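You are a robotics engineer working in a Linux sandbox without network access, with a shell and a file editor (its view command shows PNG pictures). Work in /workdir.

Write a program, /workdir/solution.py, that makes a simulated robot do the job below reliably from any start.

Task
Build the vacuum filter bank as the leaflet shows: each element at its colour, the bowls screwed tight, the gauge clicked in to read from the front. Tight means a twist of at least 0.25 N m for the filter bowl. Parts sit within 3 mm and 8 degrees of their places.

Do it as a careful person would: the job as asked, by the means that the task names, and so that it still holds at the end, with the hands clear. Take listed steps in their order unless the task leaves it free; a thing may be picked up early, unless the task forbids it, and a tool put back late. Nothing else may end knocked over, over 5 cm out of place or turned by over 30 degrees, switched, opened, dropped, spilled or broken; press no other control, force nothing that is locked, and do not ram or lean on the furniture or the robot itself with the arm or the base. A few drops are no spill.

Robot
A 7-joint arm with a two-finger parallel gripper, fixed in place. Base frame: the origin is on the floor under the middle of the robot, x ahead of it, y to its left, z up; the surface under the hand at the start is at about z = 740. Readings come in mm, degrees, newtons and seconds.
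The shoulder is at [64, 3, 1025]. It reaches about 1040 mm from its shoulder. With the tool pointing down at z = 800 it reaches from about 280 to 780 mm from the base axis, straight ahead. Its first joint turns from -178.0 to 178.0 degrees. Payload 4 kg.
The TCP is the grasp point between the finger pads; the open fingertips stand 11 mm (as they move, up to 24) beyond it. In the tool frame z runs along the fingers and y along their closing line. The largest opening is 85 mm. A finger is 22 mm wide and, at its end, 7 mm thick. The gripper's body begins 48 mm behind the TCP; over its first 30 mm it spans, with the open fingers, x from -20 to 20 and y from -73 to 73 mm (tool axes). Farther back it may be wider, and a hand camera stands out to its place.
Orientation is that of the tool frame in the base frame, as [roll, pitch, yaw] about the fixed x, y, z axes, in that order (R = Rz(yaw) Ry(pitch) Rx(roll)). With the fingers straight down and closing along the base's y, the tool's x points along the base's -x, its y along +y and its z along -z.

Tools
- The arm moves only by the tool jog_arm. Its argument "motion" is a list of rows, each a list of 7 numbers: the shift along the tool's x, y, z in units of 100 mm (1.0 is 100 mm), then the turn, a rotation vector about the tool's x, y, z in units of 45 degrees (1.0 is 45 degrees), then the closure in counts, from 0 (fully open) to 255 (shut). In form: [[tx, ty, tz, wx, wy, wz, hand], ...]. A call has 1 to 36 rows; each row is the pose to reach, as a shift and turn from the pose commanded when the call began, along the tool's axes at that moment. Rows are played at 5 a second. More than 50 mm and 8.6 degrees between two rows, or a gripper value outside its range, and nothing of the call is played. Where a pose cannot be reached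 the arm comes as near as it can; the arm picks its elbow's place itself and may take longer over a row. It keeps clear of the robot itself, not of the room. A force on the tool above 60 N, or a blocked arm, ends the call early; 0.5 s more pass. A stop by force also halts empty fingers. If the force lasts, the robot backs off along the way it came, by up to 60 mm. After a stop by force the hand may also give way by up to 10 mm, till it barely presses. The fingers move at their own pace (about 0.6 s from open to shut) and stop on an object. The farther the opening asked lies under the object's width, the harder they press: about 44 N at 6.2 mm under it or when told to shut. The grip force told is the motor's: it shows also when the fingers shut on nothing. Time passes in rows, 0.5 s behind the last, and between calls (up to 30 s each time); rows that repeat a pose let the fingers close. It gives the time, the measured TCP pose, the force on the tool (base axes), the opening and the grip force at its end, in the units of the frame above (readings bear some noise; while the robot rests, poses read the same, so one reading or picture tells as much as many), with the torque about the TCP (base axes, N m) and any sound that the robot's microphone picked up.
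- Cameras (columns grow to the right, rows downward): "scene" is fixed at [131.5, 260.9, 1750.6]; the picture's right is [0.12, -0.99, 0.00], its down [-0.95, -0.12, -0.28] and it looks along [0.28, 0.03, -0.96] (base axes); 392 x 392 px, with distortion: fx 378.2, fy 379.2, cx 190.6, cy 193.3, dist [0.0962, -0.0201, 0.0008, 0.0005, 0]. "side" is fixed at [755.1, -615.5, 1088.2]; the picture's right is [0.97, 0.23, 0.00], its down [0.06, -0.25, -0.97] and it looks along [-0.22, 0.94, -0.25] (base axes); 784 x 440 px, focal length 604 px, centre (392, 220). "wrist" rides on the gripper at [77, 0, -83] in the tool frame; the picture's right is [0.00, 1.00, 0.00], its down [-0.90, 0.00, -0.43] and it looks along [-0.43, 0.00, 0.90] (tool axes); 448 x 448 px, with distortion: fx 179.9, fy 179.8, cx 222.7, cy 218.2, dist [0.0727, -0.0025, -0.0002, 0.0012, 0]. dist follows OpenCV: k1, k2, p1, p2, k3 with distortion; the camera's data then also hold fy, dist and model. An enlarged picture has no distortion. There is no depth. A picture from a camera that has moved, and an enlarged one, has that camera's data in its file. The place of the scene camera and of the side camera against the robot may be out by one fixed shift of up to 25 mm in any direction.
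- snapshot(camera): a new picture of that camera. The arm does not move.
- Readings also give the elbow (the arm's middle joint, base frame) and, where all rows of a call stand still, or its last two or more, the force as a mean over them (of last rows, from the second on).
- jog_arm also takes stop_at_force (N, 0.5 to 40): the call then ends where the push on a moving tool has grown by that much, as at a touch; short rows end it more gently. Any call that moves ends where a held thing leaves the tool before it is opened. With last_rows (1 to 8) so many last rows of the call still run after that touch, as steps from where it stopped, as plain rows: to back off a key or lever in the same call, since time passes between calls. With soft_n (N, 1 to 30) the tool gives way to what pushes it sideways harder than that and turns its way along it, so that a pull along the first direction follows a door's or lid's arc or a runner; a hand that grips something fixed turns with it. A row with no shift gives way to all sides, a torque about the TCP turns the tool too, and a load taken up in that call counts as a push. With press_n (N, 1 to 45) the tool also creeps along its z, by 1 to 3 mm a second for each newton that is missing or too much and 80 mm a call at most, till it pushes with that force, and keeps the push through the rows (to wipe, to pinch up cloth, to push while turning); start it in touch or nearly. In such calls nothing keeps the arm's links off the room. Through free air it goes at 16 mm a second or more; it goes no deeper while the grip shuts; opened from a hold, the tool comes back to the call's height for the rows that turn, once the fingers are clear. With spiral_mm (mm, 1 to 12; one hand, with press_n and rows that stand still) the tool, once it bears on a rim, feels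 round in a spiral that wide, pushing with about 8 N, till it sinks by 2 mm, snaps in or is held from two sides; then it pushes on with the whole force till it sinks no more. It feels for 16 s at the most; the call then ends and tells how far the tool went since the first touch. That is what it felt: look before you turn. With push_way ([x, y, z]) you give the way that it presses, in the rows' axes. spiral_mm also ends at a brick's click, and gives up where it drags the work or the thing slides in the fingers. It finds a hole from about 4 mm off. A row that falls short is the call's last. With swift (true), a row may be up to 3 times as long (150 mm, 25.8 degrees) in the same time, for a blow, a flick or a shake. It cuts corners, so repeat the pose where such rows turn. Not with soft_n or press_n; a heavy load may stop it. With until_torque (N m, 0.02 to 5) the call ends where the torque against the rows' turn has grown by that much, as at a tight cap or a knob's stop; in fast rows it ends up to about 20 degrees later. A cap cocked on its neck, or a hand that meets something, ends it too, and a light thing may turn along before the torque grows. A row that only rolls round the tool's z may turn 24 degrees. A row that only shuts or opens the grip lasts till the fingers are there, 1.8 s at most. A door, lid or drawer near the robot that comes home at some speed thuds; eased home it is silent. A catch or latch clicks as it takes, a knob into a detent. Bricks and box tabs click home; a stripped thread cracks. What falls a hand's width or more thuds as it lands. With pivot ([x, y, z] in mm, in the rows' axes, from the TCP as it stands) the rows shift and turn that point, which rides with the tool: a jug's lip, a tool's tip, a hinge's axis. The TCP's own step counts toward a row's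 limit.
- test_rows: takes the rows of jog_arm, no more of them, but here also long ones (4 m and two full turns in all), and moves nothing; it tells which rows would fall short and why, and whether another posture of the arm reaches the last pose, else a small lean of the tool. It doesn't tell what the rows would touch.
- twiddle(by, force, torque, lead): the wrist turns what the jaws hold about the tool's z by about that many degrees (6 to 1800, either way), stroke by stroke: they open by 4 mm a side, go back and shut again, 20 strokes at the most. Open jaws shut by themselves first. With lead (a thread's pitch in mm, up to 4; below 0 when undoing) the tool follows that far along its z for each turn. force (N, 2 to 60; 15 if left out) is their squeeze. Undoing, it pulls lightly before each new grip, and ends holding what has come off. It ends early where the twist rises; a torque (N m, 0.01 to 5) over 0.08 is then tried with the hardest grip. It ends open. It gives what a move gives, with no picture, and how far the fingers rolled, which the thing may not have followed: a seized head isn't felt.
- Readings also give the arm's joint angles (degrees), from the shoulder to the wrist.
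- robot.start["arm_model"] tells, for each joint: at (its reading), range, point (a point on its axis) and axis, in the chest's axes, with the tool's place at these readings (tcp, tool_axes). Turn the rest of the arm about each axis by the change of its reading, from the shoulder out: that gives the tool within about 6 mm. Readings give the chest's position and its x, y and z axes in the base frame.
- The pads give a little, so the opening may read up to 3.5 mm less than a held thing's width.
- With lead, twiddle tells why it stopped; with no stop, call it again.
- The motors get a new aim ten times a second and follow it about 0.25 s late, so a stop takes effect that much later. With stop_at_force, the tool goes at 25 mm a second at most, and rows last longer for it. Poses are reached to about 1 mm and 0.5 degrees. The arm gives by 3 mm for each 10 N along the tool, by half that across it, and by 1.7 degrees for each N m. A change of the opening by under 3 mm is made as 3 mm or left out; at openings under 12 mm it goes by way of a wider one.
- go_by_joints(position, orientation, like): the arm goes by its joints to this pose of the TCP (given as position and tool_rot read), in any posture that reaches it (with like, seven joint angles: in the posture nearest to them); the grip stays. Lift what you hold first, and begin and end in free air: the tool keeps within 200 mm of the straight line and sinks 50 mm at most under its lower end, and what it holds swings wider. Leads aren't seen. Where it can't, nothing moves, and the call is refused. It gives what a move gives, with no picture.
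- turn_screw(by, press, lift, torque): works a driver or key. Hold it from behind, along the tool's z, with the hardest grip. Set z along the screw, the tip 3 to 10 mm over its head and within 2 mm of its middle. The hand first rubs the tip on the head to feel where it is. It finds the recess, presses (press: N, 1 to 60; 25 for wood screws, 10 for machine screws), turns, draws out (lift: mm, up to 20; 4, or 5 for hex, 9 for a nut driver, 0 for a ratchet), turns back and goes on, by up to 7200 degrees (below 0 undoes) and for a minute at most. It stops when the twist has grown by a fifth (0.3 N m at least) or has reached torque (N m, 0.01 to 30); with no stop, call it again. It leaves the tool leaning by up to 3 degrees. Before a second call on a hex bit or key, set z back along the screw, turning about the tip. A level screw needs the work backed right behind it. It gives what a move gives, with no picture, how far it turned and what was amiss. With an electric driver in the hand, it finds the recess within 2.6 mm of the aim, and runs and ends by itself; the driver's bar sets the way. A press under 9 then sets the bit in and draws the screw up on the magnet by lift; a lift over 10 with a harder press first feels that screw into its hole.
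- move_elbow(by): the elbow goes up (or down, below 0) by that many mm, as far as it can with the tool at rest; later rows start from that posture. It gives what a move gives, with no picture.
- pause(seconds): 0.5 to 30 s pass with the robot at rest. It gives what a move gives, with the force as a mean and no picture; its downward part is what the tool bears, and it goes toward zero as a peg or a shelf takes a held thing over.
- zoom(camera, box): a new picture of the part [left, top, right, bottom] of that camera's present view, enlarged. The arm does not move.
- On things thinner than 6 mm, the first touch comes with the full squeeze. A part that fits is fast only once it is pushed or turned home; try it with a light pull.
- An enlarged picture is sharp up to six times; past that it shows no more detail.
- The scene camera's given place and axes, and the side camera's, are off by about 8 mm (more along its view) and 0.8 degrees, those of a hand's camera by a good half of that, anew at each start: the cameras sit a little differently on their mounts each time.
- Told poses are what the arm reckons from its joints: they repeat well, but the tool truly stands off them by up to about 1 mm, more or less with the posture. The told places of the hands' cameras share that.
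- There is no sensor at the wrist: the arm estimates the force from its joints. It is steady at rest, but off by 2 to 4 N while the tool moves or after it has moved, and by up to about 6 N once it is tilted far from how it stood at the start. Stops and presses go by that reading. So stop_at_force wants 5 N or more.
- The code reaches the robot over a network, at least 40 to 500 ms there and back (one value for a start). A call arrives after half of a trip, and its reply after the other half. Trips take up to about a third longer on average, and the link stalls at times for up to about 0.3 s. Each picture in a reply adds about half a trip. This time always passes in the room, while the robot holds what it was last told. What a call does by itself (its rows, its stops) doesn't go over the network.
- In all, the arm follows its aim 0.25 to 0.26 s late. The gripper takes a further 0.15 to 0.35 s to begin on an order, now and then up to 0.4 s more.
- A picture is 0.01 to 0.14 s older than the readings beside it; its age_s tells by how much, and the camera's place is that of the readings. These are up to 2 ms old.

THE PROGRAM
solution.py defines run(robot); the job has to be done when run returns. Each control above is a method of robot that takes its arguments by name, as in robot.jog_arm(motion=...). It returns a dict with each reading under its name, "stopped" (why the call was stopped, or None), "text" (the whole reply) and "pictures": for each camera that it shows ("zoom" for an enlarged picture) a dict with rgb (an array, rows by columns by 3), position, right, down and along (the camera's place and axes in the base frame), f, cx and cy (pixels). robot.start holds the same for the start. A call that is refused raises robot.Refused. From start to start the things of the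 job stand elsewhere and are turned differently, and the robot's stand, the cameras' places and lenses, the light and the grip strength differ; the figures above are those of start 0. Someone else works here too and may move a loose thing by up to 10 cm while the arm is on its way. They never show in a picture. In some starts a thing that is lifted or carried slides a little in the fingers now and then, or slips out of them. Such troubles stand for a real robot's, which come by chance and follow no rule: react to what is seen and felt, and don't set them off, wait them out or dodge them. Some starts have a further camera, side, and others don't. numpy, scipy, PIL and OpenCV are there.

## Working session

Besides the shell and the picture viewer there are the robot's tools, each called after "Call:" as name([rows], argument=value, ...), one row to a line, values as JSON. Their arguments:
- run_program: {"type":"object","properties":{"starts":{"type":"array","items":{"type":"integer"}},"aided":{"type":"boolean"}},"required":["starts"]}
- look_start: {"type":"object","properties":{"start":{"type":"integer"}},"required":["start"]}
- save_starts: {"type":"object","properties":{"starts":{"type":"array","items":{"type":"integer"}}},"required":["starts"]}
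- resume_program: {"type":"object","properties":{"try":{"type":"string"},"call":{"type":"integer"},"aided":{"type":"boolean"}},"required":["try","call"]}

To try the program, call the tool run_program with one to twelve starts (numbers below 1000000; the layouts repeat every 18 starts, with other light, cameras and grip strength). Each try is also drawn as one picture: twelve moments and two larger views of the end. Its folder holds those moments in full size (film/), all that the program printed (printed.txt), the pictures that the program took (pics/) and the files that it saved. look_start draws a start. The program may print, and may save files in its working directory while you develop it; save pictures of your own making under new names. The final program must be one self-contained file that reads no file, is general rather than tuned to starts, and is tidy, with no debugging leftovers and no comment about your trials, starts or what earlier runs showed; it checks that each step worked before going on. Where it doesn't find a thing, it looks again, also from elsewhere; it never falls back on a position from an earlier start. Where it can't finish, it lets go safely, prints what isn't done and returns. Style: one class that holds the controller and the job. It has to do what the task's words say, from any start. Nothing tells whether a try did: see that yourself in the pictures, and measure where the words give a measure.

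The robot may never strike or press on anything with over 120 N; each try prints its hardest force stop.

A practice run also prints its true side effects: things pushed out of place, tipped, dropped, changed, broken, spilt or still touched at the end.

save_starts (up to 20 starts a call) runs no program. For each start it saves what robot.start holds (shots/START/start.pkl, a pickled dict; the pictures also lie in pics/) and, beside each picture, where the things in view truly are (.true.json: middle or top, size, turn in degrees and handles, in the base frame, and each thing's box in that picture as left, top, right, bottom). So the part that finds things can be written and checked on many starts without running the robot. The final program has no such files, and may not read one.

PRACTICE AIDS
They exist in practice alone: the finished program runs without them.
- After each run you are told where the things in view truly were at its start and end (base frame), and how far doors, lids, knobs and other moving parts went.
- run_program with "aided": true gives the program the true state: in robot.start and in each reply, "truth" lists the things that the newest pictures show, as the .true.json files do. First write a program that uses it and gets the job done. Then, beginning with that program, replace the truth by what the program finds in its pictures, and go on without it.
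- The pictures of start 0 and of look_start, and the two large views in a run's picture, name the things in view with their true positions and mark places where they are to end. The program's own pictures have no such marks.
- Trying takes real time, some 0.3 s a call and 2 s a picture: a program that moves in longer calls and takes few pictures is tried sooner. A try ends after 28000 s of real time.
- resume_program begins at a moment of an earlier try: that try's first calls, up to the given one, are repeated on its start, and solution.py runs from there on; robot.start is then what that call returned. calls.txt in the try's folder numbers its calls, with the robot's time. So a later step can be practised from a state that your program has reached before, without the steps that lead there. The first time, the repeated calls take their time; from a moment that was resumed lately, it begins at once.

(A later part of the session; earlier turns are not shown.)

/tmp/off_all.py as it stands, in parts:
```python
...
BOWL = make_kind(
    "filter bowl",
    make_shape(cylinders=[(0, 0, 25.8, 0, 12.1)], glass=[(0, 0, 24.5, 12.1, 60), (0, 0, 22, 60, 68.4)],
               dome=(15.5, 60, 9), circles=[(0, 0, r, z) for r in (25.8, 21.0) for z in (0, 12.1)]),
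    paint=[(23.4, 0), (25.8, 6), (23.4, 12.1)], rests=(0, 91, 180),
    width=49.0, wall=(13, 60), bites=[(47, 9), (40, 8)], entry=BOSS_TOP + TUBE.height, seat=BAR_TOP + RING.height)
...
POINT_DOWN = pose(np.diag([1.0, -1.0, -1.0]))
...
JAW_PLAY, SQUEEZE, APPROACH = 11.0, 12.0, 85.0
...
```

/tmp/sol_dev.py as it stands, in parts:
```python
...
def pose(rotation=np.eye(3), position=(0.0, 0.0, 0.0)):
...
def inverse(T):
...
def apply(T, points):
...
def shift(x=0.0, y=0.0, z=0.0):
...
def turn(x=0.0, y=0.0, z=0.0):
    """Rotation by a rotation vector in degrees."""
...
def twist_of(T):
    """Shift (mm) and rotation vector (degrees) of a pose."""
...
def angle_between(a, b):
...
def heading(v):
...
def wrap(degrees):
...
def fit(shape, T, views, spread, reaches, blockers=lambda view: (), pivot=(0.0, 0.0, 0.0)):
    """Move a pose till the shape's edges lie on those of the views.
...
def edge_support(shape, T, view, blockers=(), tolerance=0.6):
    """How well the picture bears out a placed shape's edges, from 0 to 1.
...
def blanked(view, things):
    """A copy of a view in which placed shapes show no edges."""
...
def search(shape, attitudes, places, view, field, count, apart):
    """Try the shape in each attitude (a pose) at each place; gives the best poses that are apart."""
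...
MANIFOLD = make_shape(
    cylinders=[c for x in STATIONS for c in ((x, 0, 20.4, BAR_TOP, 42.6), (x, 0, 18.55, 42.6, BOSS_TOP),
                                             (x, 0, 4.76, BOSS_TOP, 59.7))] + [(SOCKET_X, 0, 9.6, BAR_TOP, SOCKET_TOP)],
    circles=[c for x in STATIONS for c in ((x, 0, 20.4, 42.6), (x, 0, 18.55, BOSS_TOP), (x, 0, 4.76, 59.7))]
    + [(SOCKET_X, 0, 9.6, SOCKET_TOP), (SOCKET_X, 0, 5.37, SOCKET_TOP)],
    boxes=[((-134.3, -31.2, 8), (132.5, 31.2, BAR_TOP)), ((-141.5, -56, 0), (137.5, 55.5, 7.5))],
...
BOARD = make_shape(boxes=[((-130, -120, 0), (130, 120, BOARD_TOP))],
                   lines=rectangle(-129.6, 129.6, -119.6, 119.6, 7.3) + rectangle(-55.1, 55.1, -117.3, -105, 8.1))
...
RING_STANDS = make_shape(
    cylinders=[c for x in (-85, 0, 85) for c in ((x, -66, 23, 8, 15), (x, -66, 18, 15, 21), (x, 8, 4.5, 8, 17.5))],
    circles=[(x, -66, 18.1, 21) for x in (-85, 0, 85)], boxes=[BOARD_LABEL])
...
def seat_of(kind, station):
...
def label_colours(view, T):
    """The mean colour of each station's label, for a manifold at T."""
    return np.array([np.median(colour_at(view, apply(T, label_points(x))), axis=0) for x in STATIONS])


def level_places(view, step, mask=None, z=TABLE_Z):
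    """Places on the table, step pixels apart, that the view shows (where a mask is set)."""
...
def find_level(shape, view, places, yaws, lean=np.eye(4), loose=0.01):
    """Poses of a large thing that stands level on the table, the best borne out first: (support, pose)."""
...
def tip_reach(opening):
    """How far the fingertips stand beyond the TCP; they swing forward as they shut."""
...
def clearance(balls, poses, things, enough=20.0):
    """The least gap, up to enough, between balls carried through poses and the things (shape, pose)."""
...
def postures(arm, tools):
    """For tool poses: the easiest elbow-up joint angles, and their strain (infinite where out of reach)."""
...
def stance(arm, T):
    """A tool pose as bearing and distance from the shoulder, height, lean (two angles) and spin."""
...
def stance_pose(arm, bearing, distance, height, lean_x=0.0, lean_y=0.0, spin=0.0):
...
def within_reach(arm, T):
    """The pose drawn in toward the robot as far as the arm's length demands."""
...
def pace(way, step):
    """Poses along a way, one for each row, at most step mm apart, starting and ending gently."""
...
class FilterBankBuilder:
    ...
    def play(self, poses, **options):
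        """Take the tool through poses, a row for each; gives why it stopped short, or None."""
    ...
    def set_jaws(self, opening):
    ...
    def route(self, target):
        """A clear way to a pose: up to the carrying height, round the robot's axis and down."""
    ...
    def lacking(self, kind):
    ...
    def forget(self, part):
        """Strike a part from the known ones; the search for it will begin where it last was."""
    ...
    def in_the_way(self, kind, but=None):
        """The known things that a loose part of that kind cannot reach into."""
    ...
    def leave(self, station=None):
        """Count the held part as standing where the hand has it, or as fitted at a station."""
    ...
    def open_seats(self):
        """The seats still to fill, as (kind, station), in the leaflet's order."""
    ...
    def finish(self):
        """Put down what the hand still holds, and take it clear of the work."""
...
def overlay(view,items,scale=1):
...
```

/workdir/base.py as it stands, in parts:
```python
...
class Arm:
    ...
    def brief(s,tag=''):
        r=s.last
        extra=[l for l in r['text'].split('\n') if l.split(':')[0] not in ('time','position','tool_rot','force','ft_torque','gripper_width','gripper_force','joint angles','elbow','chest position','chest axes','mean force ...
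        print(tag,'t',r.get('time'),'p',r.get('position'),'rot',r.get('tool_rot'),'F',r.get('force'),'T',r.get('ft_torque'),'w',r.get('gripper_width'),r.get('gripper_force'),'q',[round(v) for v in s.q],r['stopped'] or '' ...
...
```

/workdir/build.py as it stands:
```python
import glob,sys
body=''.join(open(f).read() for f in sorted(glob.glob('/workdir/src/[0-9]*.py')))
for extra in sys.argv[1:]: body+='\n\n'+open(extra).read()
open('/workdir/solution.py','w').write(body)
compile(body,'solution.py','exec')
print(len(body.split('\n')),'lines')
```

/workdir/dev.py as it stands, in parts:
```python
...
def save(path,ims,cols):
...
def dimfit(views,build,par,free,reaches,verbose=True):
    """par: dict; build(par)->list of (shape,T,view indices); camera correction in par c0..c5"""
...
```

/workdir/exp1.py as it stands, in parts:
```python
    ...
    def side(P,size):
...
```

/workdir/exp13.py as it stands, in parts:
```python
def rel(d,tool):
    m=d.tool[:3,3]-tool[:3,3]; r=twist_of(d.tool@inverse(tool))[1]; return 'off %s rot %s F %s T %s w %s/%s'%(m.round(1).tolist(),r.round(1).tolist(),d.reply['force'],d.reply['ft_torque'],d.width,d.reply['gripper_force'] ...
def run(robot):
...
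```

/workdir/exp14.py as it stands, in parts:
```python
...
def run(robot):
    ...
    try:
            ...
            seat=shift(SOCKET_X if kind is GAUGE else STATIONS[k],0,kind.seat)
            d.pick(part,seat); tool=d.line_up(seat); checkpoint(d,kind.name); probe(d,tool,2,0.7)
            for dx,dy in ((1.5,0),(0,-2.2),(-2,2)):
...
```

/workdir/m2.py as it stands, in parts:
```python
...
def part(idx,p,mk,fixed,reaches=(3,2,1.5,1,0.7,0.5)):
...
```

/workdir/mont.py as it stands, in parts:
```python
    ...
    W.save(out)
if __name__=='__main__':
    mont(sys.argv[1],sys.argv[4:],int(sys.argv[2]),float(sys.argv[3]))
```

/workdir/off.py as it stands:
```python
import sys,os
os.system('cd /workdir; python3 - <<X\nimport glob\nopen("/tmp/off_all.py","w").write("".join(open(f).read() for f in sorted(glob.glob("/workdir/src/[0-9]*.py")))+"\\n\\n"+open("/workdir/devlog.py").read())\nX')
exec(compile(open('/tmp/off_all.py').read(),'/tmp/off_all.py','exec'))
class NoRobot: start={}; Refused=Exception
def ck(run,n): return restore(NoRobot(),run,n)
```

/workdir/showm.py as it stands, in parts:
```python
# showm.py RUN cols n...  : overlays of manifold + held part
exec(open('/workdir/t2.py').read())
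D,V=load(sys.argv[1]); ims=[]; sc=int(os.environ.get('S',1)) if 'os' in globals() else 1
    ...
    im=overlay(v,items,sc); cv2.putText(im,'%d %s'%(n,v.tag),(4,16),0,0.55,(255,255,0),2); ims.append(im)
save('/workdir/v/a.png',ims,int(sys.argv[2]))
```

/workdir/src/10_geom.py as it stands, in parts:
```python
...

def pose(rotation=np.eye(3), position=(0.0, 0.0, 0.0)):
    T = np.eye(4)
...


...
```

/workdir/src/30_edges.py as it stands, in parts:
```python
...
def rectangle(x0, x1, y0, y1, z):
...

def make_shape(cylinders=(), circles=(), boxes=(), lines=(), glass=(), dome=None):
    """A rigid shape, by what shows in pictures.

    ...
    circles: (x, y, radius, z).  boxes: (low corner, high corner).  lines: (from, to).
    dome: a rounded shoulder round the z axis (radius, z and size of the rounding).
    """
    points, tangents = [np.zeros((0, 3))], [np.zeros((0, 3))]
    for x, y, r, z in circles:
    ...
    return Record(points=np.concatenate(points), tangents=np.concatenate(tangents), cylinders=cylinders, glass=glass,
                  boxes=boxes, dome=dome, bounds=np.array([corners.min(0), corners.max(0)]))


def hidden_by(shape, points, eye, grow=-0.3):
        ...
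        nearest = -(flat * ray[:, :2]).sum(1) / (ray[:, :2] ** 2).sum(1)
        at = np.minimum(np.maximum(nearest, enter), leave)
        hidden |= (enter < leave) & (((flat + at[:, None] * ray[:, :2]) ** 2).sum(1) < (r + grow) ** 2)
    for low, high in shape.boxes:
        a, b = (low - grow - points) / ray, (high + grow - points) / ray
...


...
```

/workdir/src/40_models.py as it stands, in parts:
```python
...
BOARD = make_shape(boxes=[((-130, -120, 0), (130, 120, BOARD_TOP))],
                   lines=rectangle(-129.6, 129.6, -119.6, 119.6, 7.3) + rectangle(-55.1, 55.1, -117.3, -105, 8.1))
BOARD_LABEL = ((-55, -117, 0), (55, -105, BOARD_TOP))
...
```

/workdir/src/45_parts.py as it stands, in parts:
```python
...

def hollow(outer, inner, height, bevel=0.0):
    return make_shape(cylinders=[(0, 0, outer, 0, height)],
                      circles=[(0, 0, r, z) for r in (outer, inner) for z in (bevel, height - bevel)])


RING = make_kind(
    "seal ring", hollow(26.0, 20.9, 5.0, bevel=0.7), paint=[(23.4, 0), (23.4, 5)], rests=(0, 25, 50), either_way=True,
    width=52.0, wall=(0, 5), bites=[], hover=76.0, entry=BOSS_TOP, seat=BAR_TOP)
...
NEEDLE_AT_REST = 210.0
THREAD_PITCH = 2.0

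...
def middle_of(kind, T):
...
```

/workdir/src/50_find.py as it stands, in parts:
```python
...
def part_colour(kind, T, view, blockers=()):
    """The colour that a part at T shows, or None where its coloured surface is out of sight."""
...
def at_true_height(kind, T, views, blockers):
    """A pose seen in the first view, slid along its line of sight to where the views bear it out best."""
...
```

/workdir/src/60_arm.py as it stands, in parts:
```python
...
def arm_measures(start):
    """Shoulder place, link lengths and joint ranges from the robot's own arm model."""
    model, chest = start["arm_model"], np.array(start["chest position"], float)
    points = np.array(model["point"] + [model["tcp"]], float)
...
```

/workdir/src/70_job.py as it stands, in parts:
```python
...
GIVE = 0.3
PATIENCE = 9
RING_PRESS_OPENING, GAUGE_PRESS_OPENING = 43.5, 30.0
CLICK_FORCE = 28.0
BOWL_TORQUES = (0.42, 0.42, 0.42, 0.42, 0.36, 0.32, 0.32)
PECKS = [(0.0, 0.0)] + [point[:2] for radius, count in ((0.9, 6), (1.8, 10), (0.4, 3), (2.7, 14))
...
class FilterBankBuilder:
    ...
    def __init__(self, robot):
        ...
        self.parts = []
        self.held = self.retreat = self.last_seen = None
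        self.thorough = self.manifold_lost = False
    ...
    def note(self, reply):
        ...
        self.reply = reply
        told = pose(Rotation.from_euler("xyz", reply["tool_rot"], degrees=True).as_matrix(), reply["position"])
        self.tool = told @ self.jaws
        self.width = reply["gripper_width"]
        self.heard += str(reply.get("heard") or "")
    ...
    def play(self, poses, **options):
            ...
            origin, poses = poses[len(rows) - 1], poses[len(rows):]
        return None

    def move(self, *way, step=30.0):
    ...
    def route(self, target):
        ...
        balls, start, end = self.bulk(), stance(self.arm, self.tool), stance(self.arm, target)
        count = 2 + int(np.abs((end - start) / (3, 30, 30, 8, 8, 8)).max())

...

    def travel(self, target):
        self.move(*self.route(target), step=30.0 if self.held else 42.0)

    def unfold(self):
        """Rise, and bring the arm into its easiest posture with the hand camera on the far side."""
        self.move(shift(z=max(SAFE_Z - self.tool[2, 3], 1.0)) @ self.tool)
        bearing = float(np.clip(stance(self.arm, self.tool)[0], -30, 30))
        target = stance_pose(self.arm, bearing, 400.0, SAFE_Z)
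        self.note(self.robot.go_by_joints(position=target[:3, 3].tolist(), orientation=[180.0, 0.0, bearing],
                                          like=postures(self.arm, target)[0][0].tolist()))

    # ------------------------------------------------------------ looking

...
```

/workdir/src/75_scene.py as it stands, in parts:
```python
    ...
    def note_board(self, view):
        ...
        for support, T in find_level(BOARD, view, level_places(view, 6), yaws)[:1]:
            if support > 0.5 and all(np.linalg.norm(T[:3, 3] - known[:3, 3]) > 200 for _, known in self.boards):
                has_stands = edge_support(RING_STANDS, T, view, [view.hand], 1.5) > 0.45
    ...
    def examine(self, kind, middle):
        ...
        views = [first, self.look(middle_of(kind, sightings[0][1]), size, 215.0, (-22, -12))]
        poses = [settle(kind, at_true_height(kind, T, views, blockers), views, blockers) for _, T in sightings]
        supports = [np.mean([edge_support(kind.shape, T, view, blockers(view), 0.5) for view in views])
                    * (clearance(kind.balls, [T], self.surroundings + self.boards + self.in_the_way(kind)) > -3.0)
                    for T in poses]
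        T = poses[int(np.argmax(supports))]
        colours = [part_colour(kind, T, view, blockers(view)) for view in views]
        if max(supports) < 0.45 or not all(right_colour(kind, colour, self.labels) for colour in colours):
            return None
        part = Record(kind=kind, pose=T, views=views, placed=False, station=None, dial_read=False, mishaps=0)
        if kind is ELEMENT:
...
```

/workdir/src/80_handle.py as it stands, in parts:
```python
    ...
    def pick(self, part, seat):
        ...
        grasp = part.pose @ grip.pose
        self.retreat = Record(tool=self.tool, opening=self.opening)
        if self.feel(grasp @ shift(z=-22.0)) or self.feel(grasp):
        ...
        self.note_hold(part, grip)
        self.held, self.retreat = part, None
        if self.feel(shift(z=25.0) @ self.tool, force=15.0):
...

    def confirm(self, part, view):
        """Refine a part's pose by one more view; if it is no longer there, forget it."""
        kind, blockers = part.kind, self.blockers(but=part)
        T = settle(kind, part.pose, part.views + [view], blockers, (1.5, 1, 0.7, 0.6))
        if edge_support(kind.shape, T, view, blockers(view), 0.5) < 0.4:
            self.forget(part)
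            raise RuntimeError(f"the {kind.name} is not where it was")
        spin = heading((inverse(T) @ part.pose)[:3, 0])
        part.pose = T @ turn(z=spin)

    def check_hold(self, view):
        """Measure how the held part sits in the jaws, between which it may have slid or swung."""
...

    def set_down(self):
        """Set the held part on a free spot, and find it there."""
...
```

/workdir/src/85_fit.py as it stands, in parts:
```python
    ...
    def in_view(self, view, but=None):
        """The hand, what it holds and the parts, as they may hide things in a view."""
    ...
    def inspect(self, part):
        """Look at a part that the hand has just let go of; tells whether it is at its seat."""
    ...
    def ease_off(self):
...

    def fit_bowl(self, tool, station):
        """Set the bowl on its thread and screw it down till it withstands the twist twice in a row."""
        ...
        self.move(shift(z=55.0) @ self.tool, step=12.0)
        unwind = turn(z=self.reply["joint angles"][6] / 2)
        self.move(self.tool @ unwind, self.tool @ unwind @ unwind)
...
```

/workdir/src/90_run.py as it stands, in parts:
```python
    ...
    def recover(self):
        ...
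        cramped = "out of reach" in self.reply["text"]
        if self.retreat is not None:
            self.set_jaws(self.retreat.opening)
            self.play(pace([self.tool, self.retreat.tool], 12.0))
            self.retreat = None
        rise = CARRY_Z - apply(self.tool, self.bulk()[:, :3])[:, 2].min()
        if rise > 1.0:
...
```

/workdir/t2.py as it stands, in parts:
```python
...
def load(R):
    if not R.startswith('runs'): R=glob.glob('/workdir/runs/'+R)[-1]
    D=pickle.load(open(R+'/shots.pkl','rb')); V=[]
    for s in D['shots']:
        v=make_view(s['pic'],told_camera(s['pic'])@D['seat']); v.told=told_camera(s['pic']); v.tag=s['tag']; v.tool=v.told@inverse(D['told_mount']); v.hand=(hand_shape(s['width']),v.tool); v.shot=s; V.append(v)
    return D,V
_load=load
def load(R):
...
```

```bash
cd /workdir; cp /tmp/sol_dev.py solution.py; cat > /tmp/b1.py <<'E'
exec(open('/workdir/t2.py').read())
import time
D,V=load('038_start11')
M=V[10].shot['manifold']
ims=[]
for n in (10,11,12):
    view=blanked(V[n], D['leaflet']+[(MANIFOLD,M)])
    yaws = heading(M[:3, 0]) + np.arange(-45, 46, 3)
    t=time.time(); R=find_level(BOARD, view, level_places(view, 6), yaws)
    print(n,time.time()-t,[(round(s,2),T[:2,3].round().tolist(),round(heading(T[:3,0]))) for s,T in R])
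    ims.append(overlay(V[n],[(BOARD,R[0][1])],1))
    T=shift(448,320,740)@turn(z=-90)
    T=fit(BOARD,T,[view],(15,15,.01,.01,.01,5),(8,6,4,3,2)); print(edge_support(BOARD,T,view,[view.hand],1.5),T[:2,3],edge_support(RING_STANDS,T,view,[view.hand],1.5))
    ims.append(overlay(V[n],[(BOARD,T),(RING_STANDS,T)],1))
save('/workdir/v/a.png',ims[::2]+ims[1::2],3)
E
python3 /tmp/b1.py; cat truth.py
```

```text
10 0.5911939144134521 [(0.36, [454.0, 298.0], -108), (0.27, [670.0, 336.0], -76), (0.25, [440.0, 370.0], -59), (0.24, [508.0, 275.0], -73), (0.22, [513.0, 360.0], -109), (0.21, [461.0, 206.0], -108), (0.21, [466.0, 407.0], -84), (0.19, [457.0, 443.0], -67)]
0.8437960139800775 [447.71516346 320.17454311] 0.8601262123739468
11 0.5803914070129395 [(0.84, [440.0, -299.0], -89), (0.6, [437.0, -221.0], -87), (0.47, [663.0, -222.0], -89), (0.38, [523.0, -115.0], -90), (0.3, [579.0, -404.0], -105), (0.3, [632.0, -342.0], -73), (0.3, [430.0, -356.0], -80), (0.27, [424.0, -247.0], -101)]
0.0 [448. 320.] 0.0
12 0.5145158767700195 [(0.53, [436.0, -221.0], -89), (0.5, [358.0, 13.0], -90), (0.47, [358.0, 187.0], -90), (0.33, [523.0, -112.0], -90), (0.26, [363.0, -5.0], -99), (0.26, [363.0, 206.0], -81), (0.2, [362.0, -39.0], -99), (0.19, [362.0, 161.0], -100)]
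0.0 [448. 320.] 0.0
import json,pickle
def things(s):
    seen={}
    for c in ['scene','wrist','side']:
        try: t=json.load(open(f'/workdir/shots/{s}/pics/000_{c}.true.json'))
        except FileNotFoundError: continue
        for th in t['things']:
            seen[(th['name'],tuple(th['centre']))]=th
    return [seen[k] for k in sorted(seen)]
def start(s): return pickle.load(open(f'/workdir/shots/{s}/start.pkl','rb'))
```

View /workdir/v/a.png

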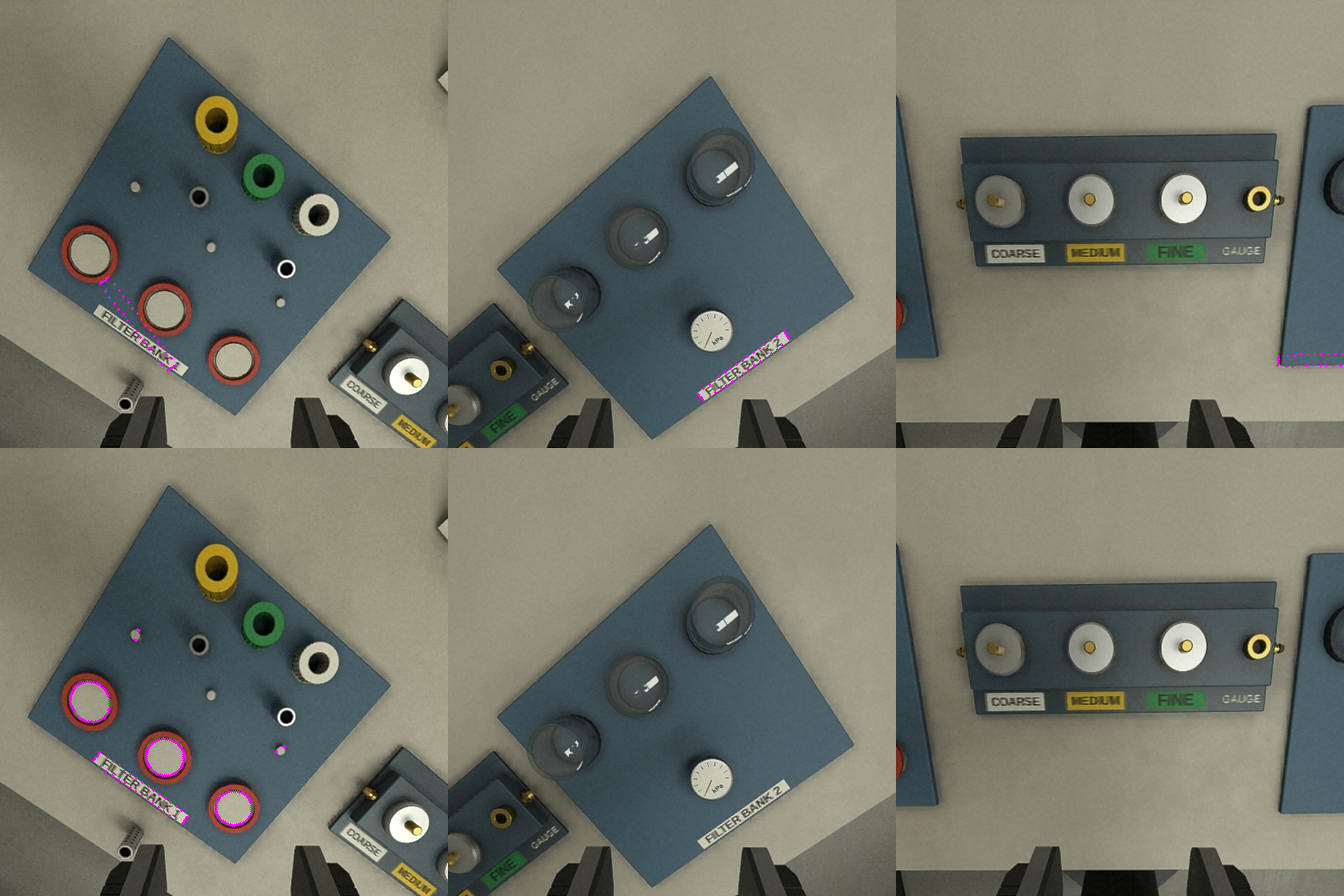

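```bash
cd /workdir; rm -rf runs/00[1-3]_* runs/039_*; python3 - <<'E'
import re
def sub(f,a,b,c=1):
    s=open(f).read(); assert s.count(a)>=1,(f,a); open(f,'w').write(s.replace(a,b) if c==0 else s.replace(a,b,c))
sub('src/30_edges.py','glass=(), dome=None):','glass=(), dome=None, bore=0.0):')
sub('src/30_edges.py','''size of the rounding).
''','''size of the rounding).
    bore: the radius of a hole along the z axis that can be seen through.
''')
sub('src/30_edges.py','boxes=boxes, dome=dome, bounds','boxes=boxes, dome=dome, bore=bore, bounds')
sub('src/30_edges.py','''        at = np.minimum(np.maximum(nearest, enter), leave)
        hidden |= (enter < leave) & (((flat + at[:, None] * ray[:, :2]) ** 2).sum(1) < (r + grow) ** 2)
''','''        passed = np.stack([np.minimum(np.maximum(nearest, enter), leave), enter, leave])
        radii = np.linalg.norm(flat + passed[..., None] * ray[:, :2], axis=2)
        hidden |= (enter < leave) & (radii[0] < r + grow) & (radii.max(0) > shape.bore - grow)
''')
sub('src/40_models.py','rectangle(-129.6, 129.6, -119.6, 119.6, 7.3)','rectangle(-129.8, 129.8, -119.8, 119.8, 7.75)')
sub('src/45_parts.py','''def hollow(outer, inner, height, bevel=0.0):
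    return make_shape(cylinders=[(0, 0, outer, 0, height)],
''','''def hollow(outer, inner, height, bevel=0.0):
    return make_shape(cylinders=[(0, 0, outer, 0, height)], bore=inner if height < inner else 0.0,
''')
E
cat > /tmp/b2.py <<'E'
exec(open('/workdir/t2.py').read())
D,V=load('038_start11')
M=V[10].shot['manifold']
for n in (10,11,12):
    view=blanked(V[n], D['leaflet']+[(MANIFOLD,M)])
    yaws = heading(M[:3, 0]) + np.arange(-45, 46, 3)
    R=find_level(BOARD, view, level_places(view, 6), yaws)
    print(n,[(round(s,2),T[:2,3].round().tolist(),round(heading(T[:3,0]))) for s,T in R[:4]],edge_support(RING_STANDS,R[0][1],view,[view.hand],1.5))
B=shift(447.7,320.2,740)@turn(z=-90)
ims=[]
for pair,y in (((13,14),320),((15,16),235),((17,18),405)):
    views=[V[k] for k in pair]; bl=lambda v:[v.hand,(RING_STANDS,B)]
    for T0 in (shift(382,y,758),shift(382,y,757)@turn(y=10),shift(382,y,757)@turn(y=-10)):
        T=fit(RING.shape,T0,views,(5,5,8,12,12,12),(3,2,1.5,1,.7,.6),bl,RING.middle)
        print(pair,middle_of(RING,T).round(1),round(angle_between(T[:3,2],UP),1),[round(edge_support(RING.shape,T,v,bl(v),.5),2) for v in views])
    ims+=[overlay(v,[(RING.shape,T)],1) for v in views]
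save('/workdir/v/a.png',ims,3)
views=[V[k] for k in (13,14,15,16,17,18)]
for v in views: v.told=v.camera
par=dict(ro=26,ri=20.9,b=.7,h=5,z=758,x0=382,y0=320,x1=382,y1=235,x2=382,y2=405,**{'c%d'%i:0 for i in range(6)})
def build(p):
    s=hollow(p['ro'],p['ri'],p['h'],p['b']); return [(s,shift(p['x%d'%k],p['y%d'%k],p['z']),[2*k,2*k+1]) for k in range(3)]
par=dimfit(views,build,par,['ro','ri','b','z','x0','y0','x1','y1','x2','y2'],(2,1,.7,.5,.5))
print({k:round(v,2) for k,v in par.items()})
E
python3 /tmp/b2.py
```

```text
10 [(0.93, [447.0, 320.0], -90), (0.47, [373.0, 320.0], -90), (0.34, [447.0, 394.0], -90), (0.3, [405.0, 320.0], -90)] 0.8924193337978477
11 [(0.91, [440.0, -299.0], -89), (0.4, [438.0, -225.0], -89), (0.38, [437.0, -188.0], -89), (0.33, [441.0, -373.0], -89)] 0.13471678713899393
12 [(0.44, [372.0, 58.0], -90), (0.44, [536.0, 57.0], -90), (0.44, [372.0, -37.0], -89), (0.39, [537.0, -35.0], -90)] 0.08789898611043882
(13, 14) [381.6 320.5 760.8] 0.7 [0.9, 0.91]
(13, 14) [381.6 320.5 760.8] 0.7 [0.9, 0.91]
(13, 14) [381.6 320.5 760.8] 0.7 [0.91, 0.91]
(15, 16) [381.8 235.6 760.2] 0.2 [0.87, 0.88]
(15, 16) [382.1 235.3 760.3] 2.6 [0.79, 0.87]
(15, 16) [381.8 235.6 760.2] 0.2 [0.87, 0.88]
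(17, 18) [381.6 405.5 760.6] 0.5 [0.88, 0.89]
(17, 18) [381.6 405.5 760.6] 0.5 [0.88, 0.89]
(17, 18) [381.7 405.4 759.3] 3.5 [0.64, 0.79]
2 med 0.178
1 med 0.091
0.7 med 0.088
0.5 med 0.08
0.5 med 0.08
{'ro': np.float64(25.96), 'ri': np.float64(20.78), 'b': np.float64(0.71), 'h': 5, 'z': np.float64(758.26), 'x0': np.float64(381.62), 'y0': np.float64(320.51), 'x1': np.float64(382.02), 'y1': np.float64(235.56), 'x2': np.float64(381.62), 'y2': np.float64(405.47), 'c0': 0, 'c1': 0, 'c2': 0, 'c3': 0, 'c4': 0, 'c5': 0}
```

```bash
cd /workdir; cat > ed.py <<'E'
def sub(f,a,b):
    f='/workdir/'+(f if '/' in f or f.endswith('.py') else __import__('glob').glob('/workdir/src/%s_*.py'%f)[0][9:])
    s=open(f).read(); assert s.count(a)==1,(f,s.count(a),a); open(f,'w').write(s.replace(a,b))
def method(f,name,new):
    import re,glob
    f=glob.glob('/workdir/src/%s_*.py'%f)[0]; s=open(f).read()
    m=re.search(r'^( *)def %s\(.*?\n(?=\n*\1(?:def |# -----|@)|\n*[^ \n]|\n*\Z)'%name,s,re.S|re.M); assert m,name
    open(f,'w').write(s[:m.start()]+new.lstrip('\n')+s[m.end():])
E
python3 - <<'E'
exec(open('/workdir/ed.py').read())
sub('75','if support > 0.5 and all','if support > 0.62 and all')
sub('45','hollow(26.0, 20.9, 5.0, bevel=0.7)','hollow(26.0, 20.8, 5.0, bevel=0.7)')
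sub('45','THREAD_PITCH = 2.0','THREAD_PITCH, THREAD_TURN = 2.0, 1080.0')
method('50','settle','''
def settle(kind, T, views, blockers):
    """A part's pose fitted to close views, and its support; one that fits as well upright is taken to be so."""
    def support(P):
        return np.mean([edge_support(kind.shape, P, view, blockers(view), 0.5) for view in views])

    T = fit(kind.shape, T, views, (5, 5, 8, 12, 12, 12), (3, 2, 1.5, 1, 0.7, 0.6), blockers, kind.middle)
    if kind.either_way and T[2, 2] < 0:
        T = T @ kind.other_way
    tilt = angle_between(T[:3, 2], UP)
    if tilt < 15.0:
        upright = shift(*middle_of(kind, T)) @ turn(z=heading(T[:3, 0])) @ shift(*-kind.middle)
        upright = fit(kind.shape, upright, views, (2, 2, 3, 0.001, 0.001, 0.001), (2, 1.5, 1, 0.7, 0.6), blockers)
        if tilt < 2.5 or support(upright) > support(T) - 0.02:
            T, levels = upright, TABLE_Z + np.array([0.0, BOARD_TOP, STAND_TOP])
            T[2, 3] = next((level for level in levels if abs(T[2, 3] - level) < 1.8), T[2, 3])
    return T, support(T)
''')
sub('75','''        poses = [settle(kind, at_true_height(kind, T, views, blockers), views, blockers) for _, T in sightings]
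        supports = [np.mean([edge_support(kind.shape, T, view, blockers(view), 0.5) for view in views])
                    * (clearance(kind.balls, [T], self.surroundings + self.boards + self.in_the_way(kind)) > -3.0)
                    for T in poses]
        T = poses[int(np.argmax(supports))]
        colours = [part_colour(kind, T, view, blockers(view)) for view in views]
        if max(supports) < 0.45 or not''','''        solid = self.surroundings + self.boards + self.in_the_way(kind)
        fits = [settle(kind, at_true_height(kind, T, views, blockers), views, blockers) for _, T in sightings]
        T, support = max(((T, support * (clearance(kind.balls, [T], solid) > -3.0)) for T, support in fits),
                         key=lambda result: result[1])
        colours = [part_colour(kind, T, view, blockers(view)) for view in views]
        if support < 0.45 or not''')
sub('75','pose=T, views=views, placed','pose=T, support=support, placed')
method('80','confirm','''
    def confirm(self, part, view):
        """Refine a part's place by a view from the hand's way to it; if it is no longer there, forget it."""
        kind, blockers = part.kind, self.blockers(but=part)
        spread = (2, 2, 0.02, 0.02, 0.02, 0.02 if abs(part.pose[2, 2]) > 0.99 else 2)
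        T = fit(kind.shape, part.pose, [view], spread, (2, 1.5, 1, 0.7, 0.6), blockers, kind.middle)
        if edge_support(kind.shape, T, view, blockers(view), 0.5) < max(0.35, 0.6 * part.support):
            self.forget(part)
            raise RuntimeError(f"the {kind.name} is not where it was")
        part.pose = T
''')
sub('70','''        count = 2 + int(np.abs((end - start)''','''        for at, wrist in ((start, self.reply["joint angles"][6]), (end, postures(self.arm, target)[0][0, 6])):
            at[5] = wrist + wrap(at[5] - wrist)
        count = 2 + int(np.abs((end - start)''')
method('70','travel','''
    def travel(self, target):
        """Go to a pose by a clear way; an empty arm whose shoulder has wound itself round is straightened first."""
        if not self.held and abs(wrap(self.reply["joint angles"][0] - stance(self.arm, self.tool)[0])) > 60.0:
            self.unfold()
        self.move(*self.route(target), step=30.0 if self.held else 42.0)
''')
method('70','unfold','''
    def unfold(self):
        """Rise, and bring the arm into its easiest posture with the hand camera on the far side."""
        self.play(pace([self.tool, within_reach(self.arm, shift(z=max(SAFE_Z - self.tool[2, 3], 1.0)) @ self.tool)], 35.0))
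        bearing = stance(self.arm, self.tool)[0]
        target = stance_pose(self.arm, bearing, 420.0, SAFE_Z)
        self.note(self.robot.go_by_joints(position=target[:3, 3].tolist(), orientation=[180.0, 0.0, bearing],
                                          like=postures(self.arm, target)[0][0].tolist()))
''')
sub('70','BOWL_TORQUES = (0.42, 0.42, 0.42, 0.42, 0.36, 0.32, 0.32)','BOWL_TORQUE, BOWL_PRESS, STROKE = 0.42, 9.0, 280.0')
sub('70','PATIENCE = 9','PATIENCE = 8')
method('85','fit_bowl','''
    def regrip(self, bowl, spin, turned):
        """Open, roll the hand back to a spin and take the bowl anew, where it stands after turning that far."""
        height = BOWL.bites[0][0] - BOWL.bites[0][1] + tip_reach(BOWL.width)
        height += THREAD_PITCH * max(THREAD_TURN - turned, 0.0) / 360
        bearing, wrist = stance(self.arm, bowl.pose)[0], self.reply["joint angles"][6]
        now = wrist + wrap(stance(self.arm, self.tool)[5] - wrist)
        way = [shift(*apply(bowl.pose, height * UP)) @ turn(z=bearing + angle) @ POINT_DOWN
               for angle in np.linspace(now, spin, 2 + int(abs(spin - now) / 22.0))]
        self.set_jaws(BOWL.width + JAW_PLAY)
        if self.play(way + way[-1:], swift=True):
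            raise RuntimeError("the hand cannot roll back round the bowl")
        self.set_jaws(BOWL.width - SQUEEZE)

    def twist(self, bowl, by, step):
        """Turn the gripped bowl clockwise, pressing it down so that the manifold stays put.

        Gives how far it turned and whether the twist stopped it.
        """
        start, centre = self.tool, bowl.pose[:3, 3]
        way = [shift(*centre) @ turn(z=-angle) @ shift(*-centre) @ start
               for angle in np.linspace(0, by, 1 + math.ceil(by / step))[1:]]
        stop = self.play(way, press_n=BOWL_PRESS, until_torque=BOWL_TORQUE)
        if stop and "torque" not in stop:
            raise RuntimeError(f"the hand cannot turn the bowl ({stop})")
        return (heading(start[:3, 0]) - heading(self.tool[:3, 0]) + 30.0) % 360.0 - 30.0, bool(stop)

    def screw_down(self, bowl):
        """Screw a bowl on, slowly toward the end, till it twice withstands the twist; gives how far it turned."""
        turned, left, held_firm = 0.0, 0.0, False
        while turned < THREAD_TURN + 2 * STROKE:
            if left < 30.0:
                self.regrip(bowl, STROKE / 2, turned)
                left = STROKE
            elif held_firm:
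                self.set_jaws(BOWL.width + 4.0)
                self.set_jaws(BOWL.width - SQUEEZE)
            easy = THREAD_TURN - 100.0 - turned
            by, step = (min(left, easy), 8.0) if easy > 20.0 and not held_firm else (min(left, 100.0), 3.0)
            angle, stopped = self.twist(bowl, by, step)
            if stopped and held_firm and angle < 12.0:
                return turned
            turned, left, held_firm = turned + angle, left - angle, stopped
        raise RuntimeError("the filter bowl does not come tight")

    def fit_bowl(self, tool, station):
        """Set the bowl on its thread and screw it tight; one that jams early is taken off again."""
        bowl = self.held
        self.lower(tool)
        self.ease_off()
        self.leave(station)
        self.retreat = Record(tool=shift(z=55.0) @ self.tool, opening=BOWL.width + JAW_PLAY)
        try:
            turned = self.screw_down(bowl)
        except RuntimeError:
            self.forget(bowl)
            raise
        self.retreat = None
        if turned < THREAD_TURN - 360.0:
            self.note(self.robot.twiddle(by=-(turned + 360.0), force=40.0, lead=-THREAD_PITCH))
            bowl.placed, bowl.station, self.held = False, None, bowl
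            raise RuntimeError("the filter bowl has jammed on its thread")
        self.set_jaws(BOWL.width + JAW_PLAY)
        self.move(shift(z=55.0) @ self.tool, step=12.0)
        self.inspect(bowl)
        return True
''')
E
cat > devlog.py <<'E'
import pickle, time, traceback
def P(T): return '%s %s'%(np.round(T[:3,3],1).tolist(), np.round(twist_of(T)[1],1).tolist())
class Budget(BaseException): pass
LOG=None
BUDGET=2300
F=FilterBankBuilder
class Dev(F):
    troubles=0; qlimit=55
    def __init__(self,robot):
        self.shots=[]; self.tag="start"; self.cks=[]; super().__init__(Counting(robot))
    def say(self,*a):
        global LOG
        LOG=LOG or open('log.txt','w'); print('[%4.0f c%d #%d]'%(self.reply['time'],self.robot.n,len(self.shots)-1),*a,file=LOG,flush=True)
    def view_of(self,pic):
        v=super().view_of(pic); v.n=len(self.shots); q=dict(pic); q['rgb']=cv2.imencode('.png',np.asarray(pic['rgb'],np.uint8))[1]
        self.shots.append(dict(pic=q,told=self.tool@inverse(self.jaws),mount=self.mount,seat=self.camera_seat,width=self.width,tag=self.tag,manifold=self.manifold,boards=list(self.boards),parts=[(p.kind.name,p.pose,p.placed) for p in self.parts],held=self.held and (self.held.kind.name,self.held.in_hand))); return v
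    def note(self,reply):
        r=super().note(reply)
        extra=[l for l in reply['text'].split('\n') if l.split(':')[0] not in ('time','position','tool_rot','force','ft_torque','gripper_width','gripper_force','joint angles','elbow','chest position','chest axes','mean force',"joints allow a turn about the tool's z of",'truth')]
        if (r or extra) and reply['time']>0: self.say('   !',reply['position'],'F',reply['force'],'w',reply['gripper_width'],(' | '.join(extra) or r).replace('the force on the tool changed by as much as was asked','TOUCH').replace("; the commanded pose now lies on the row's line, as far along as the tool got",'')[:260])
        if reply['time']>BUDGET: raise Budget()
        return r
    def move(self,*way,**k):
        try: super().move(*way,**k)
        finally:
            q=np.array(self.reply['joint angles']); s=stance(self.arm,self.tool)
            if abs(wrap(q[0]-s[0]))>self.qlimit: self.say('   q',q.round().astype(int).tolist(),s.round().astype(int).tolist())
    def unfold(self):
        self.say('unfold'); super().unfold()
    def calibrate_camera(self):
        self.tag='cal'; super().calibrate_camera(); self.say('seat',P(self.camera_seat),'manifold',P(self.manifold))
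    def locate_leaflet(self):
        self.tag='leaf'; super().locate_leaflet(); self.say('leaflet',[(T[:2,3].round(),round(heading(T[:3,0]))) for _,T in self.leaflet])
    def survey(self,kinds,*a):
        self.tag='survey'; super().survey(kinds,*a); self.say('survey: boards',[(s is RING_STANDS,T[:2,3].round()) for s,T in self.fittings],'lacking',[self.lacking(k) for k in KINDS])
    def examine(self,kind,middle):
        self.tag='examine'; p=super().examine(kind,middle); self.tag='survey'
        self.say('examine',kind.name,middle.round(),'->',p and (middle_of(kind,p.pose).round(1).tolist(),'tilt',round(angle_between(p.pose[:3,2],UP),1),round(float(p.support),2),p.station,p.dial_read and round(heading(p.pose[:3,0]),1)))
        return p
    def dump(self):
        pickle.dump(dict(shots=self.shots,seat=self.camera_seat,manifold=self.manifold,told_mount=self.mount@inverse(self.camera_seat),labels=self.labels,boards=self.boards,leaflet=self.leaflet,fittings=self.fittings),open('shots.pkl','wb'))
    def plan_grip(self,part,seat):
        t=time.process_time(); g=super().plan_grip(part,seat); self.say('grip',part.kind.name,'at',part.pose[:3,3].round(),'stance',stance(self.arm,part.pose@g.pose).round().astype(int).tolist(),'lean',g.lean,'w',g.width,g.direct,'%.1fs'%(time.process_time()-t)); return g
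    def confirm(self,part,view):
        self.shots[-1]['tag']='confirm'; T=part.pose
        try: super().confirm(part,view)
        finally: self.say('confirm',round(edge_support(part.kind.shape,part.pose,view,self.blockers(part)(view),.5),2),(middle_of(part.kind,part.pose)-middle_of(part.kind,T)).round(1).tolist())
    def check_hold(self,view):
        self.shots[-1]['tag']='hold'; T=self.held.in_hand; s=super().check_hold(view); N=self.held.in_hand; self.shots[-1]['hold']=(self.held.kind.name,N)
        self.say('hold',round(s,2),'foot moved',(N[:3,3]-T[:3,3]).round(2).tolist(),'y',middle_of(self.held.kind,N)[1].round(2),'swing',twist_of(N@inverse(T))[1].round(1).tolist(),'w',self.width,self.reply['gripper_force']); return s
    def note_hold(self,part,grip):
        T=inverse(self.tool)@part.pose; super().note_hold(part,grip); self.shots[-1]['tag']='ref'; self.shots[-1]['hold']=(part.kind.name,part.in_hand); self.say('ref moved',(middle_of(part.kind,part.in_hand)-middle_of(part.kind,T)).round(2).tolist(),'w',self.width,self.reply['gripper_force'])
    def track_manifold(self,view):
        T=self.manifold; s=super().track_manifold(view); self.say('track',round(s,2),P(inverse(T)@self.manifold)); return s
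    def calibrate_jaws(self):
        self.tag='jaws'; super().calibrate_jaws(); self.say('jaws',self.jaws[1,3].round(2))
    def state(self,tag):
        r=self.reply; self.say(tag,'p',r['position'],'rot',r['tool_rot'],'F',r['force'],'T',r['ft_torque'],'w',r['gripper_width'],r['gripper_force'],'q',np.round(r['joint angles']).astype(int).tolist())
    def measure(self,part,view):
        kind, blockers = part.kind, self.in_view(view, but=part) + [(MANIFOLD, self.manifold)] * (part.kind is RING)
        home=self.manifold@seat_of(kind,part.station); T=super().measure(part,view)
        if self.shots[-1]['tag']!='hold': self.shots[-1]['tag']='measure'
        Q=T if T is not None else fit(kind.shape, home, [view], (0.3, 0.3, 3, 2, 2, 0.01), (1.5, 1, 0.7, 0.5), lambda _: blockers)
        self.say('measure',kind.name,part.station,T is not None,round(edge_support(kind.shape,Q,view,blockers,.5),2),P(inverse(home)@Q)); return T
    def lower(self,tool):
        n=self.robot.n
        try: super().lower(tool)
        finally: self.say('lower',self.held and self.held.kind.name,'calls',self.robot.n-n,'at',(inverse(tool)@self.tool)[:3,3].round(1).tolist())
    def twist(self,bowl,by,step):
        t0=self.reply['ft_torque'][2]; r=super().twist(bowl,by,step); self.state('twist by %.0f step %.0f -> %.1f %s T0 %.2f'%(by,step,r[0],r[1],t0)); return r
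    def screw_down(self,bowl):
        r=super().screw_down(bowl); self.say('screwed',round(r)); return r
    def set_down(self):
        self.say('set_down',self.held.kind.name); return super().set_down()
    def install(self,kind,station):
        self.say('== install',kind.name,station); super().install(kind,station)
    def persist(self,step,*a):
        name=getattr(step,'__name__','')
        if name=='install' and a[0].name not in self.cks: self.cks.append(a[0].name); checkpoint(self,a[0].name)
        def logged(*a):
            try: step(*a)
            except (RuntimeError,self.robot.Refused) as e: self.say('!! TROUBLE in',name,':',str(e)[:200]); self.troubles+=1; raise
        return super().persist(logged,*a)
CONST={id(v):k for k,v in dict(RING=RING,TUBE=TUBE,ELEMENT=ELEMENT,BOWL=BOWL,GAUGE=GAUGE,MANIFOLD=MANIFOLD,BOARD=BOARD,RING_STANDS=RING_STANDS,GAUGE_BLOCK=GAUGE_BLOCK,LEAFLET=LEAFLET,TABLE=TABLE,COLUMN=COLUMN).items()}
class Pk(pickle.Pickler):
    def persistent_id(self,o): return CONST.get(id(o))
class Upk(pickle.Unpickler):
    def persistent_load(self,k): return globals()[k]
class Counting:
    def __init__(self,robot,n=0): self.r=robot; self.n=n; self.start=robot.start; self.Refused=robot.Refused
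    def __getattr__(self,k):
        def f(**a):
            self.n+=1; return getattr(self.r,k)(**a)
        return f
def checkpoint(d,tag=''):
    Pk(open('ck_%d.pkl'%d.robot.n,'wb')).dump({k:v for k,v in vars(d).items() if k not in ('robot','shots')}); d.say('checkpoint',d.robot.n,tag)
def restore(robot,run,n):
    d=Dev.__new__(Dev); vars(d).update(Upk(open('/workdir/runs/%s/ck_%d.pkl'%(run,n),'rb')).load()); d.robot=Counting(robot,n); d.shots=[]
    return d
E
cat > devrun.py <<'E'
def run(robot):
    import builtins
    cv2.setNumThreads(1)
    t=time.process_time(); real=builtins.print
    d=restore(robot,*RESUME) if RESUME else Dev(robot)
    globals()['print']=lambda *a,**k: real(*a,**k) if k else d.say('print:',*a)
    undone='cut'
    try:
        if RESUME:
            keep=Dev.persist; skip=[6]
            def persist(self,step,*a):
                if skip[0]: skip[0]-=1; return True
                return keep(self,step,*a)
            Dev.persist=persist
        undone=[(k.name,s) for k,s in d.build()]; d.finish()
    except Budget: pass
    except Exception: real(traceback.format_exc()[-700:])
    import resource
    real('UNDONE',undone,len(d.open_seats()),'troubles',d.troubles,'cpu %.0f'%(time.process_time()-t),'MB',resource.getrusage(resource.RUSAGE_SELF).ru_maxrss//1024)
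    d.dump()
RESUME=None
E
python3 - <<'E'
exec(open('/workdir/ed.py').read())
sub('t2.py',"    for s in D['shots']:\n","    for s in D['shots']:\n        if np.ndim(s['pic']['rgb'])<3: s['pic']['rgb']=cv2.imdecode(s['pic']['rgb'],1)\n")
E
python3 build.py devlog.py devrun.py; python3 -m pyflakes solution.py 2>/dev/null | head; grep -n "^    def \|^def " src/85_fit.py src/50_find.py | wc -l; sed -n '/def settle/,/^def read_dial/p' src/50_find.py | tail -8; grep -n "views" src/8*.py src/9*.py
```

```text
1883 lines
36
        upright = fit(kind.shape, upright, views, (2, 2, 3, 0.001, 0.001, 0.001), (2, 1.5, 1, 0.7, 0.6), blockers)
        if tilt < 2.5 or support(upright) > support(T) - 0.02:
            T, levels = upright, TABLE_Z + np.array([0.0, BOARD_TOP, STAND_TOP])
            T[2, 3] = next((level for level in levels if abs(T[2, 3] - level) < 1.8), T[2, 3])
    return T, support(T)


def read_dial(T, view):
```

```bash
cd /workdir; python3 - <<'E'
exec(open('/workdir/ed.py').read())
sub('80','self.retreat = Record(tool=self.tool, opening=self.opening)','self.around = self.opening')
sub('80','self.held, self.retreat = part, None','self.held, self.around = part, None')
sub('70','self.held = self.retreat = self.last_seen = None','self.held = self.around = self.last_seen = None')
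sub('90','''        if self.retreat is not None:
            self.set_jaws(self.retreat.opening)
            self.play(pace([self.tool, self.retreat.tool], 12.0))
            self.retreat = None
''','''        if self.around is not None:
            opening, self.around = self.around, None
            self.set_jaws(opening)
            self.play(pace([self.tool, self.tool @ shift(z=-60.0)], 12.0))
''')
method('85','fit_bowl','''
    def fit_bowl(self, tool, station):
        """Set the bowl on its thread and screw it tight; one that jams early is taken off again."""
        bowl = self.held
        self.lower(tool)
        self.ease_off()
        self.leave(station)
        self.around = BOWL.width + JAW_PLAY
        turned = self.screw_down(bowl)
        if turned is not None and turned < THREAD_TURN - 360.0:
            self.note(self.robot.twiddle(by=-(turned + 360.0), force=40.0, lead=-THREAD_PITCH))
            if self.width < BOWL.width + 2.0:
                bowl.placed, bowl.station, self.held, self.around = False, None, bowl, None
                raise RuntimeError("the filter bowl has jammed on its thread")
            return False
        self.set_jaws(BOWL.width + JAW_PLAY)
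        self.move(shift(z=55.0) @ self.tool, step=12.0)
        self.around = None
        return turned is not None
''')
sub('85','''        raise RuntimeError("the filter bowl does not come tight")
''','''        return None
''')
sub('85','''till it twice withstands the twist; gives how far it turned."""''','''till it twice withstands the twist.

        Gives how far it turned, or None if it does not come tight.
        """''')
sub('devlog.py',"self.say('screwed',round(r))","self.say('screwed',r)")
E
python3 build.py devlog.py devrun.py; python3 -c "
import ast,sys
ast.parse(open('/workdir/solution.py').read())"; grep -n "retreat" solution.py; cat > /tmp/mock.py <<'E'
exec(open('/workdir/off.py').read())
d=ck('038_start11',279)
class R:
    Refused=KeyError
    def __init__(s): s.T=d.tool@inverse(d.jaws); s.tot=0; s.w=48.6; s.q7=0
    def jog_arm(s,motion,**o):
        m=np.array(motion); assert len(m)<=36; prev=np.eye(4); stop=None; T0=s.T
        for r in m:
            X=shift(*(r[:3]*100))@turn(*(r[3:6]*45)); mv,ro=twist_of(inverse(prev)@X); assert np.linalg.norm(ro)<(25.8 if o.get('swift') else 8.6) and np.linalg.norm(mv)<50,(mv,ro); prev=X; s.T=T0@X; s.q7-=ro[2]
            if 'until_torque' in o:
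                s.tot+=ro[2]
                if s.tot>1075: stop='the torque grew'; break
        print(len(m),o,round(s.tot),round(s.q7),s.T[:3,3].round(1))
        return dict(d.reply,position=s.T[:3,3].tolist(),tool_rot=Rotation.from_matrix(s.T[:3,:3]).as_euler('xyz',degrees=True).tolist(),stopped=stop,**{'joint angles':[0,0,0,0,0,0,s.q7]})
d.tool=shift(*apply(d.manifold,(-102,0,100)))@turn(z=12)@POINT_DOWN
d.robot=Counting.__new__(Counting); d.robot.r=R(); d.robot.n=0; d.say=lambda *a:None
print(d.screw_down(Record(pose=d.manifold@seat_of(BOWL,0))))
E
python3 /tmp/mock.py
```

```text
1883 lines
2 {} 0 0 [477.5  98.  840.2]
9 {'swift': True} 0 141 [477.5  98.2 841.3]
2 {} 0 141 [477.5  98.2 841.3]
20 {'press_n': 9.0, 'until_torque': 0.42} 160 -19 [477.6  98.2 841.3]
15 {'press_n': 9.0, 'until_torque': 0.42} 280 -139 [477.5  98.2 841.3]
2 {} 280 -139 [477.5  98.2 841.3]
8 {'swift': True} 280 12 [477.5  98.  839.8]
7 {'swift': True} 280 141 [477.5  98.2 839.8]
2 {} 280 141 [477.5  98.2 839.8]
20 {'press_n': 9.0, 'until_torque': 0.42} 440 -19 [477.6  98.2 839.8]
15 {'press_n': 9.0, 'until_torque': 0.42} 560 -139 [477.5  98.2 839.8]
2 {} 560 -139 [477.5  98.2 839.8]
8 {'swift': True} 560 12 [477.5  98.  838.2]
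7 {'swift': True} 560 141 [477.5  98.2 838.2]
2 {} 560 141 [477.5  98.2 838.2]
20 {'press_n': 9.0, 'until_torque': 0.42} 720 -19 [477.6  98.2 838.2]
15 {'press_n': 9.0, 'until_torque': 0.42} 840 -139 [477.5  98.2 838.2]
2 {} 840 -139 [477.5  98.2 838.2]
8 {'swift': True} 840 12 [477.5  98.  836.6]
7 {'swift': True} 840 141 [477.5  98.2 836.6]
2 {} 840 141 [477.5  98.2 836.6]
18 {'press_n': 9.0, 'until_torque': 0.42} 980 1 [477.6  98.2 836.6]
34 {'press_n': 9.0, 'until_torque': 0.42} 1077 -96 [477.6  98.2 836.6]
2 {} 1077 -96 [477.6  98.2 836.6]
2 {} 1077 -96 [477.6  98.2 836.6]
15 {'press_n': 9.0, 'until_torque': 0.42} 1080 -99 [477.6  98.2 836.6]
1077.0588235294117
```

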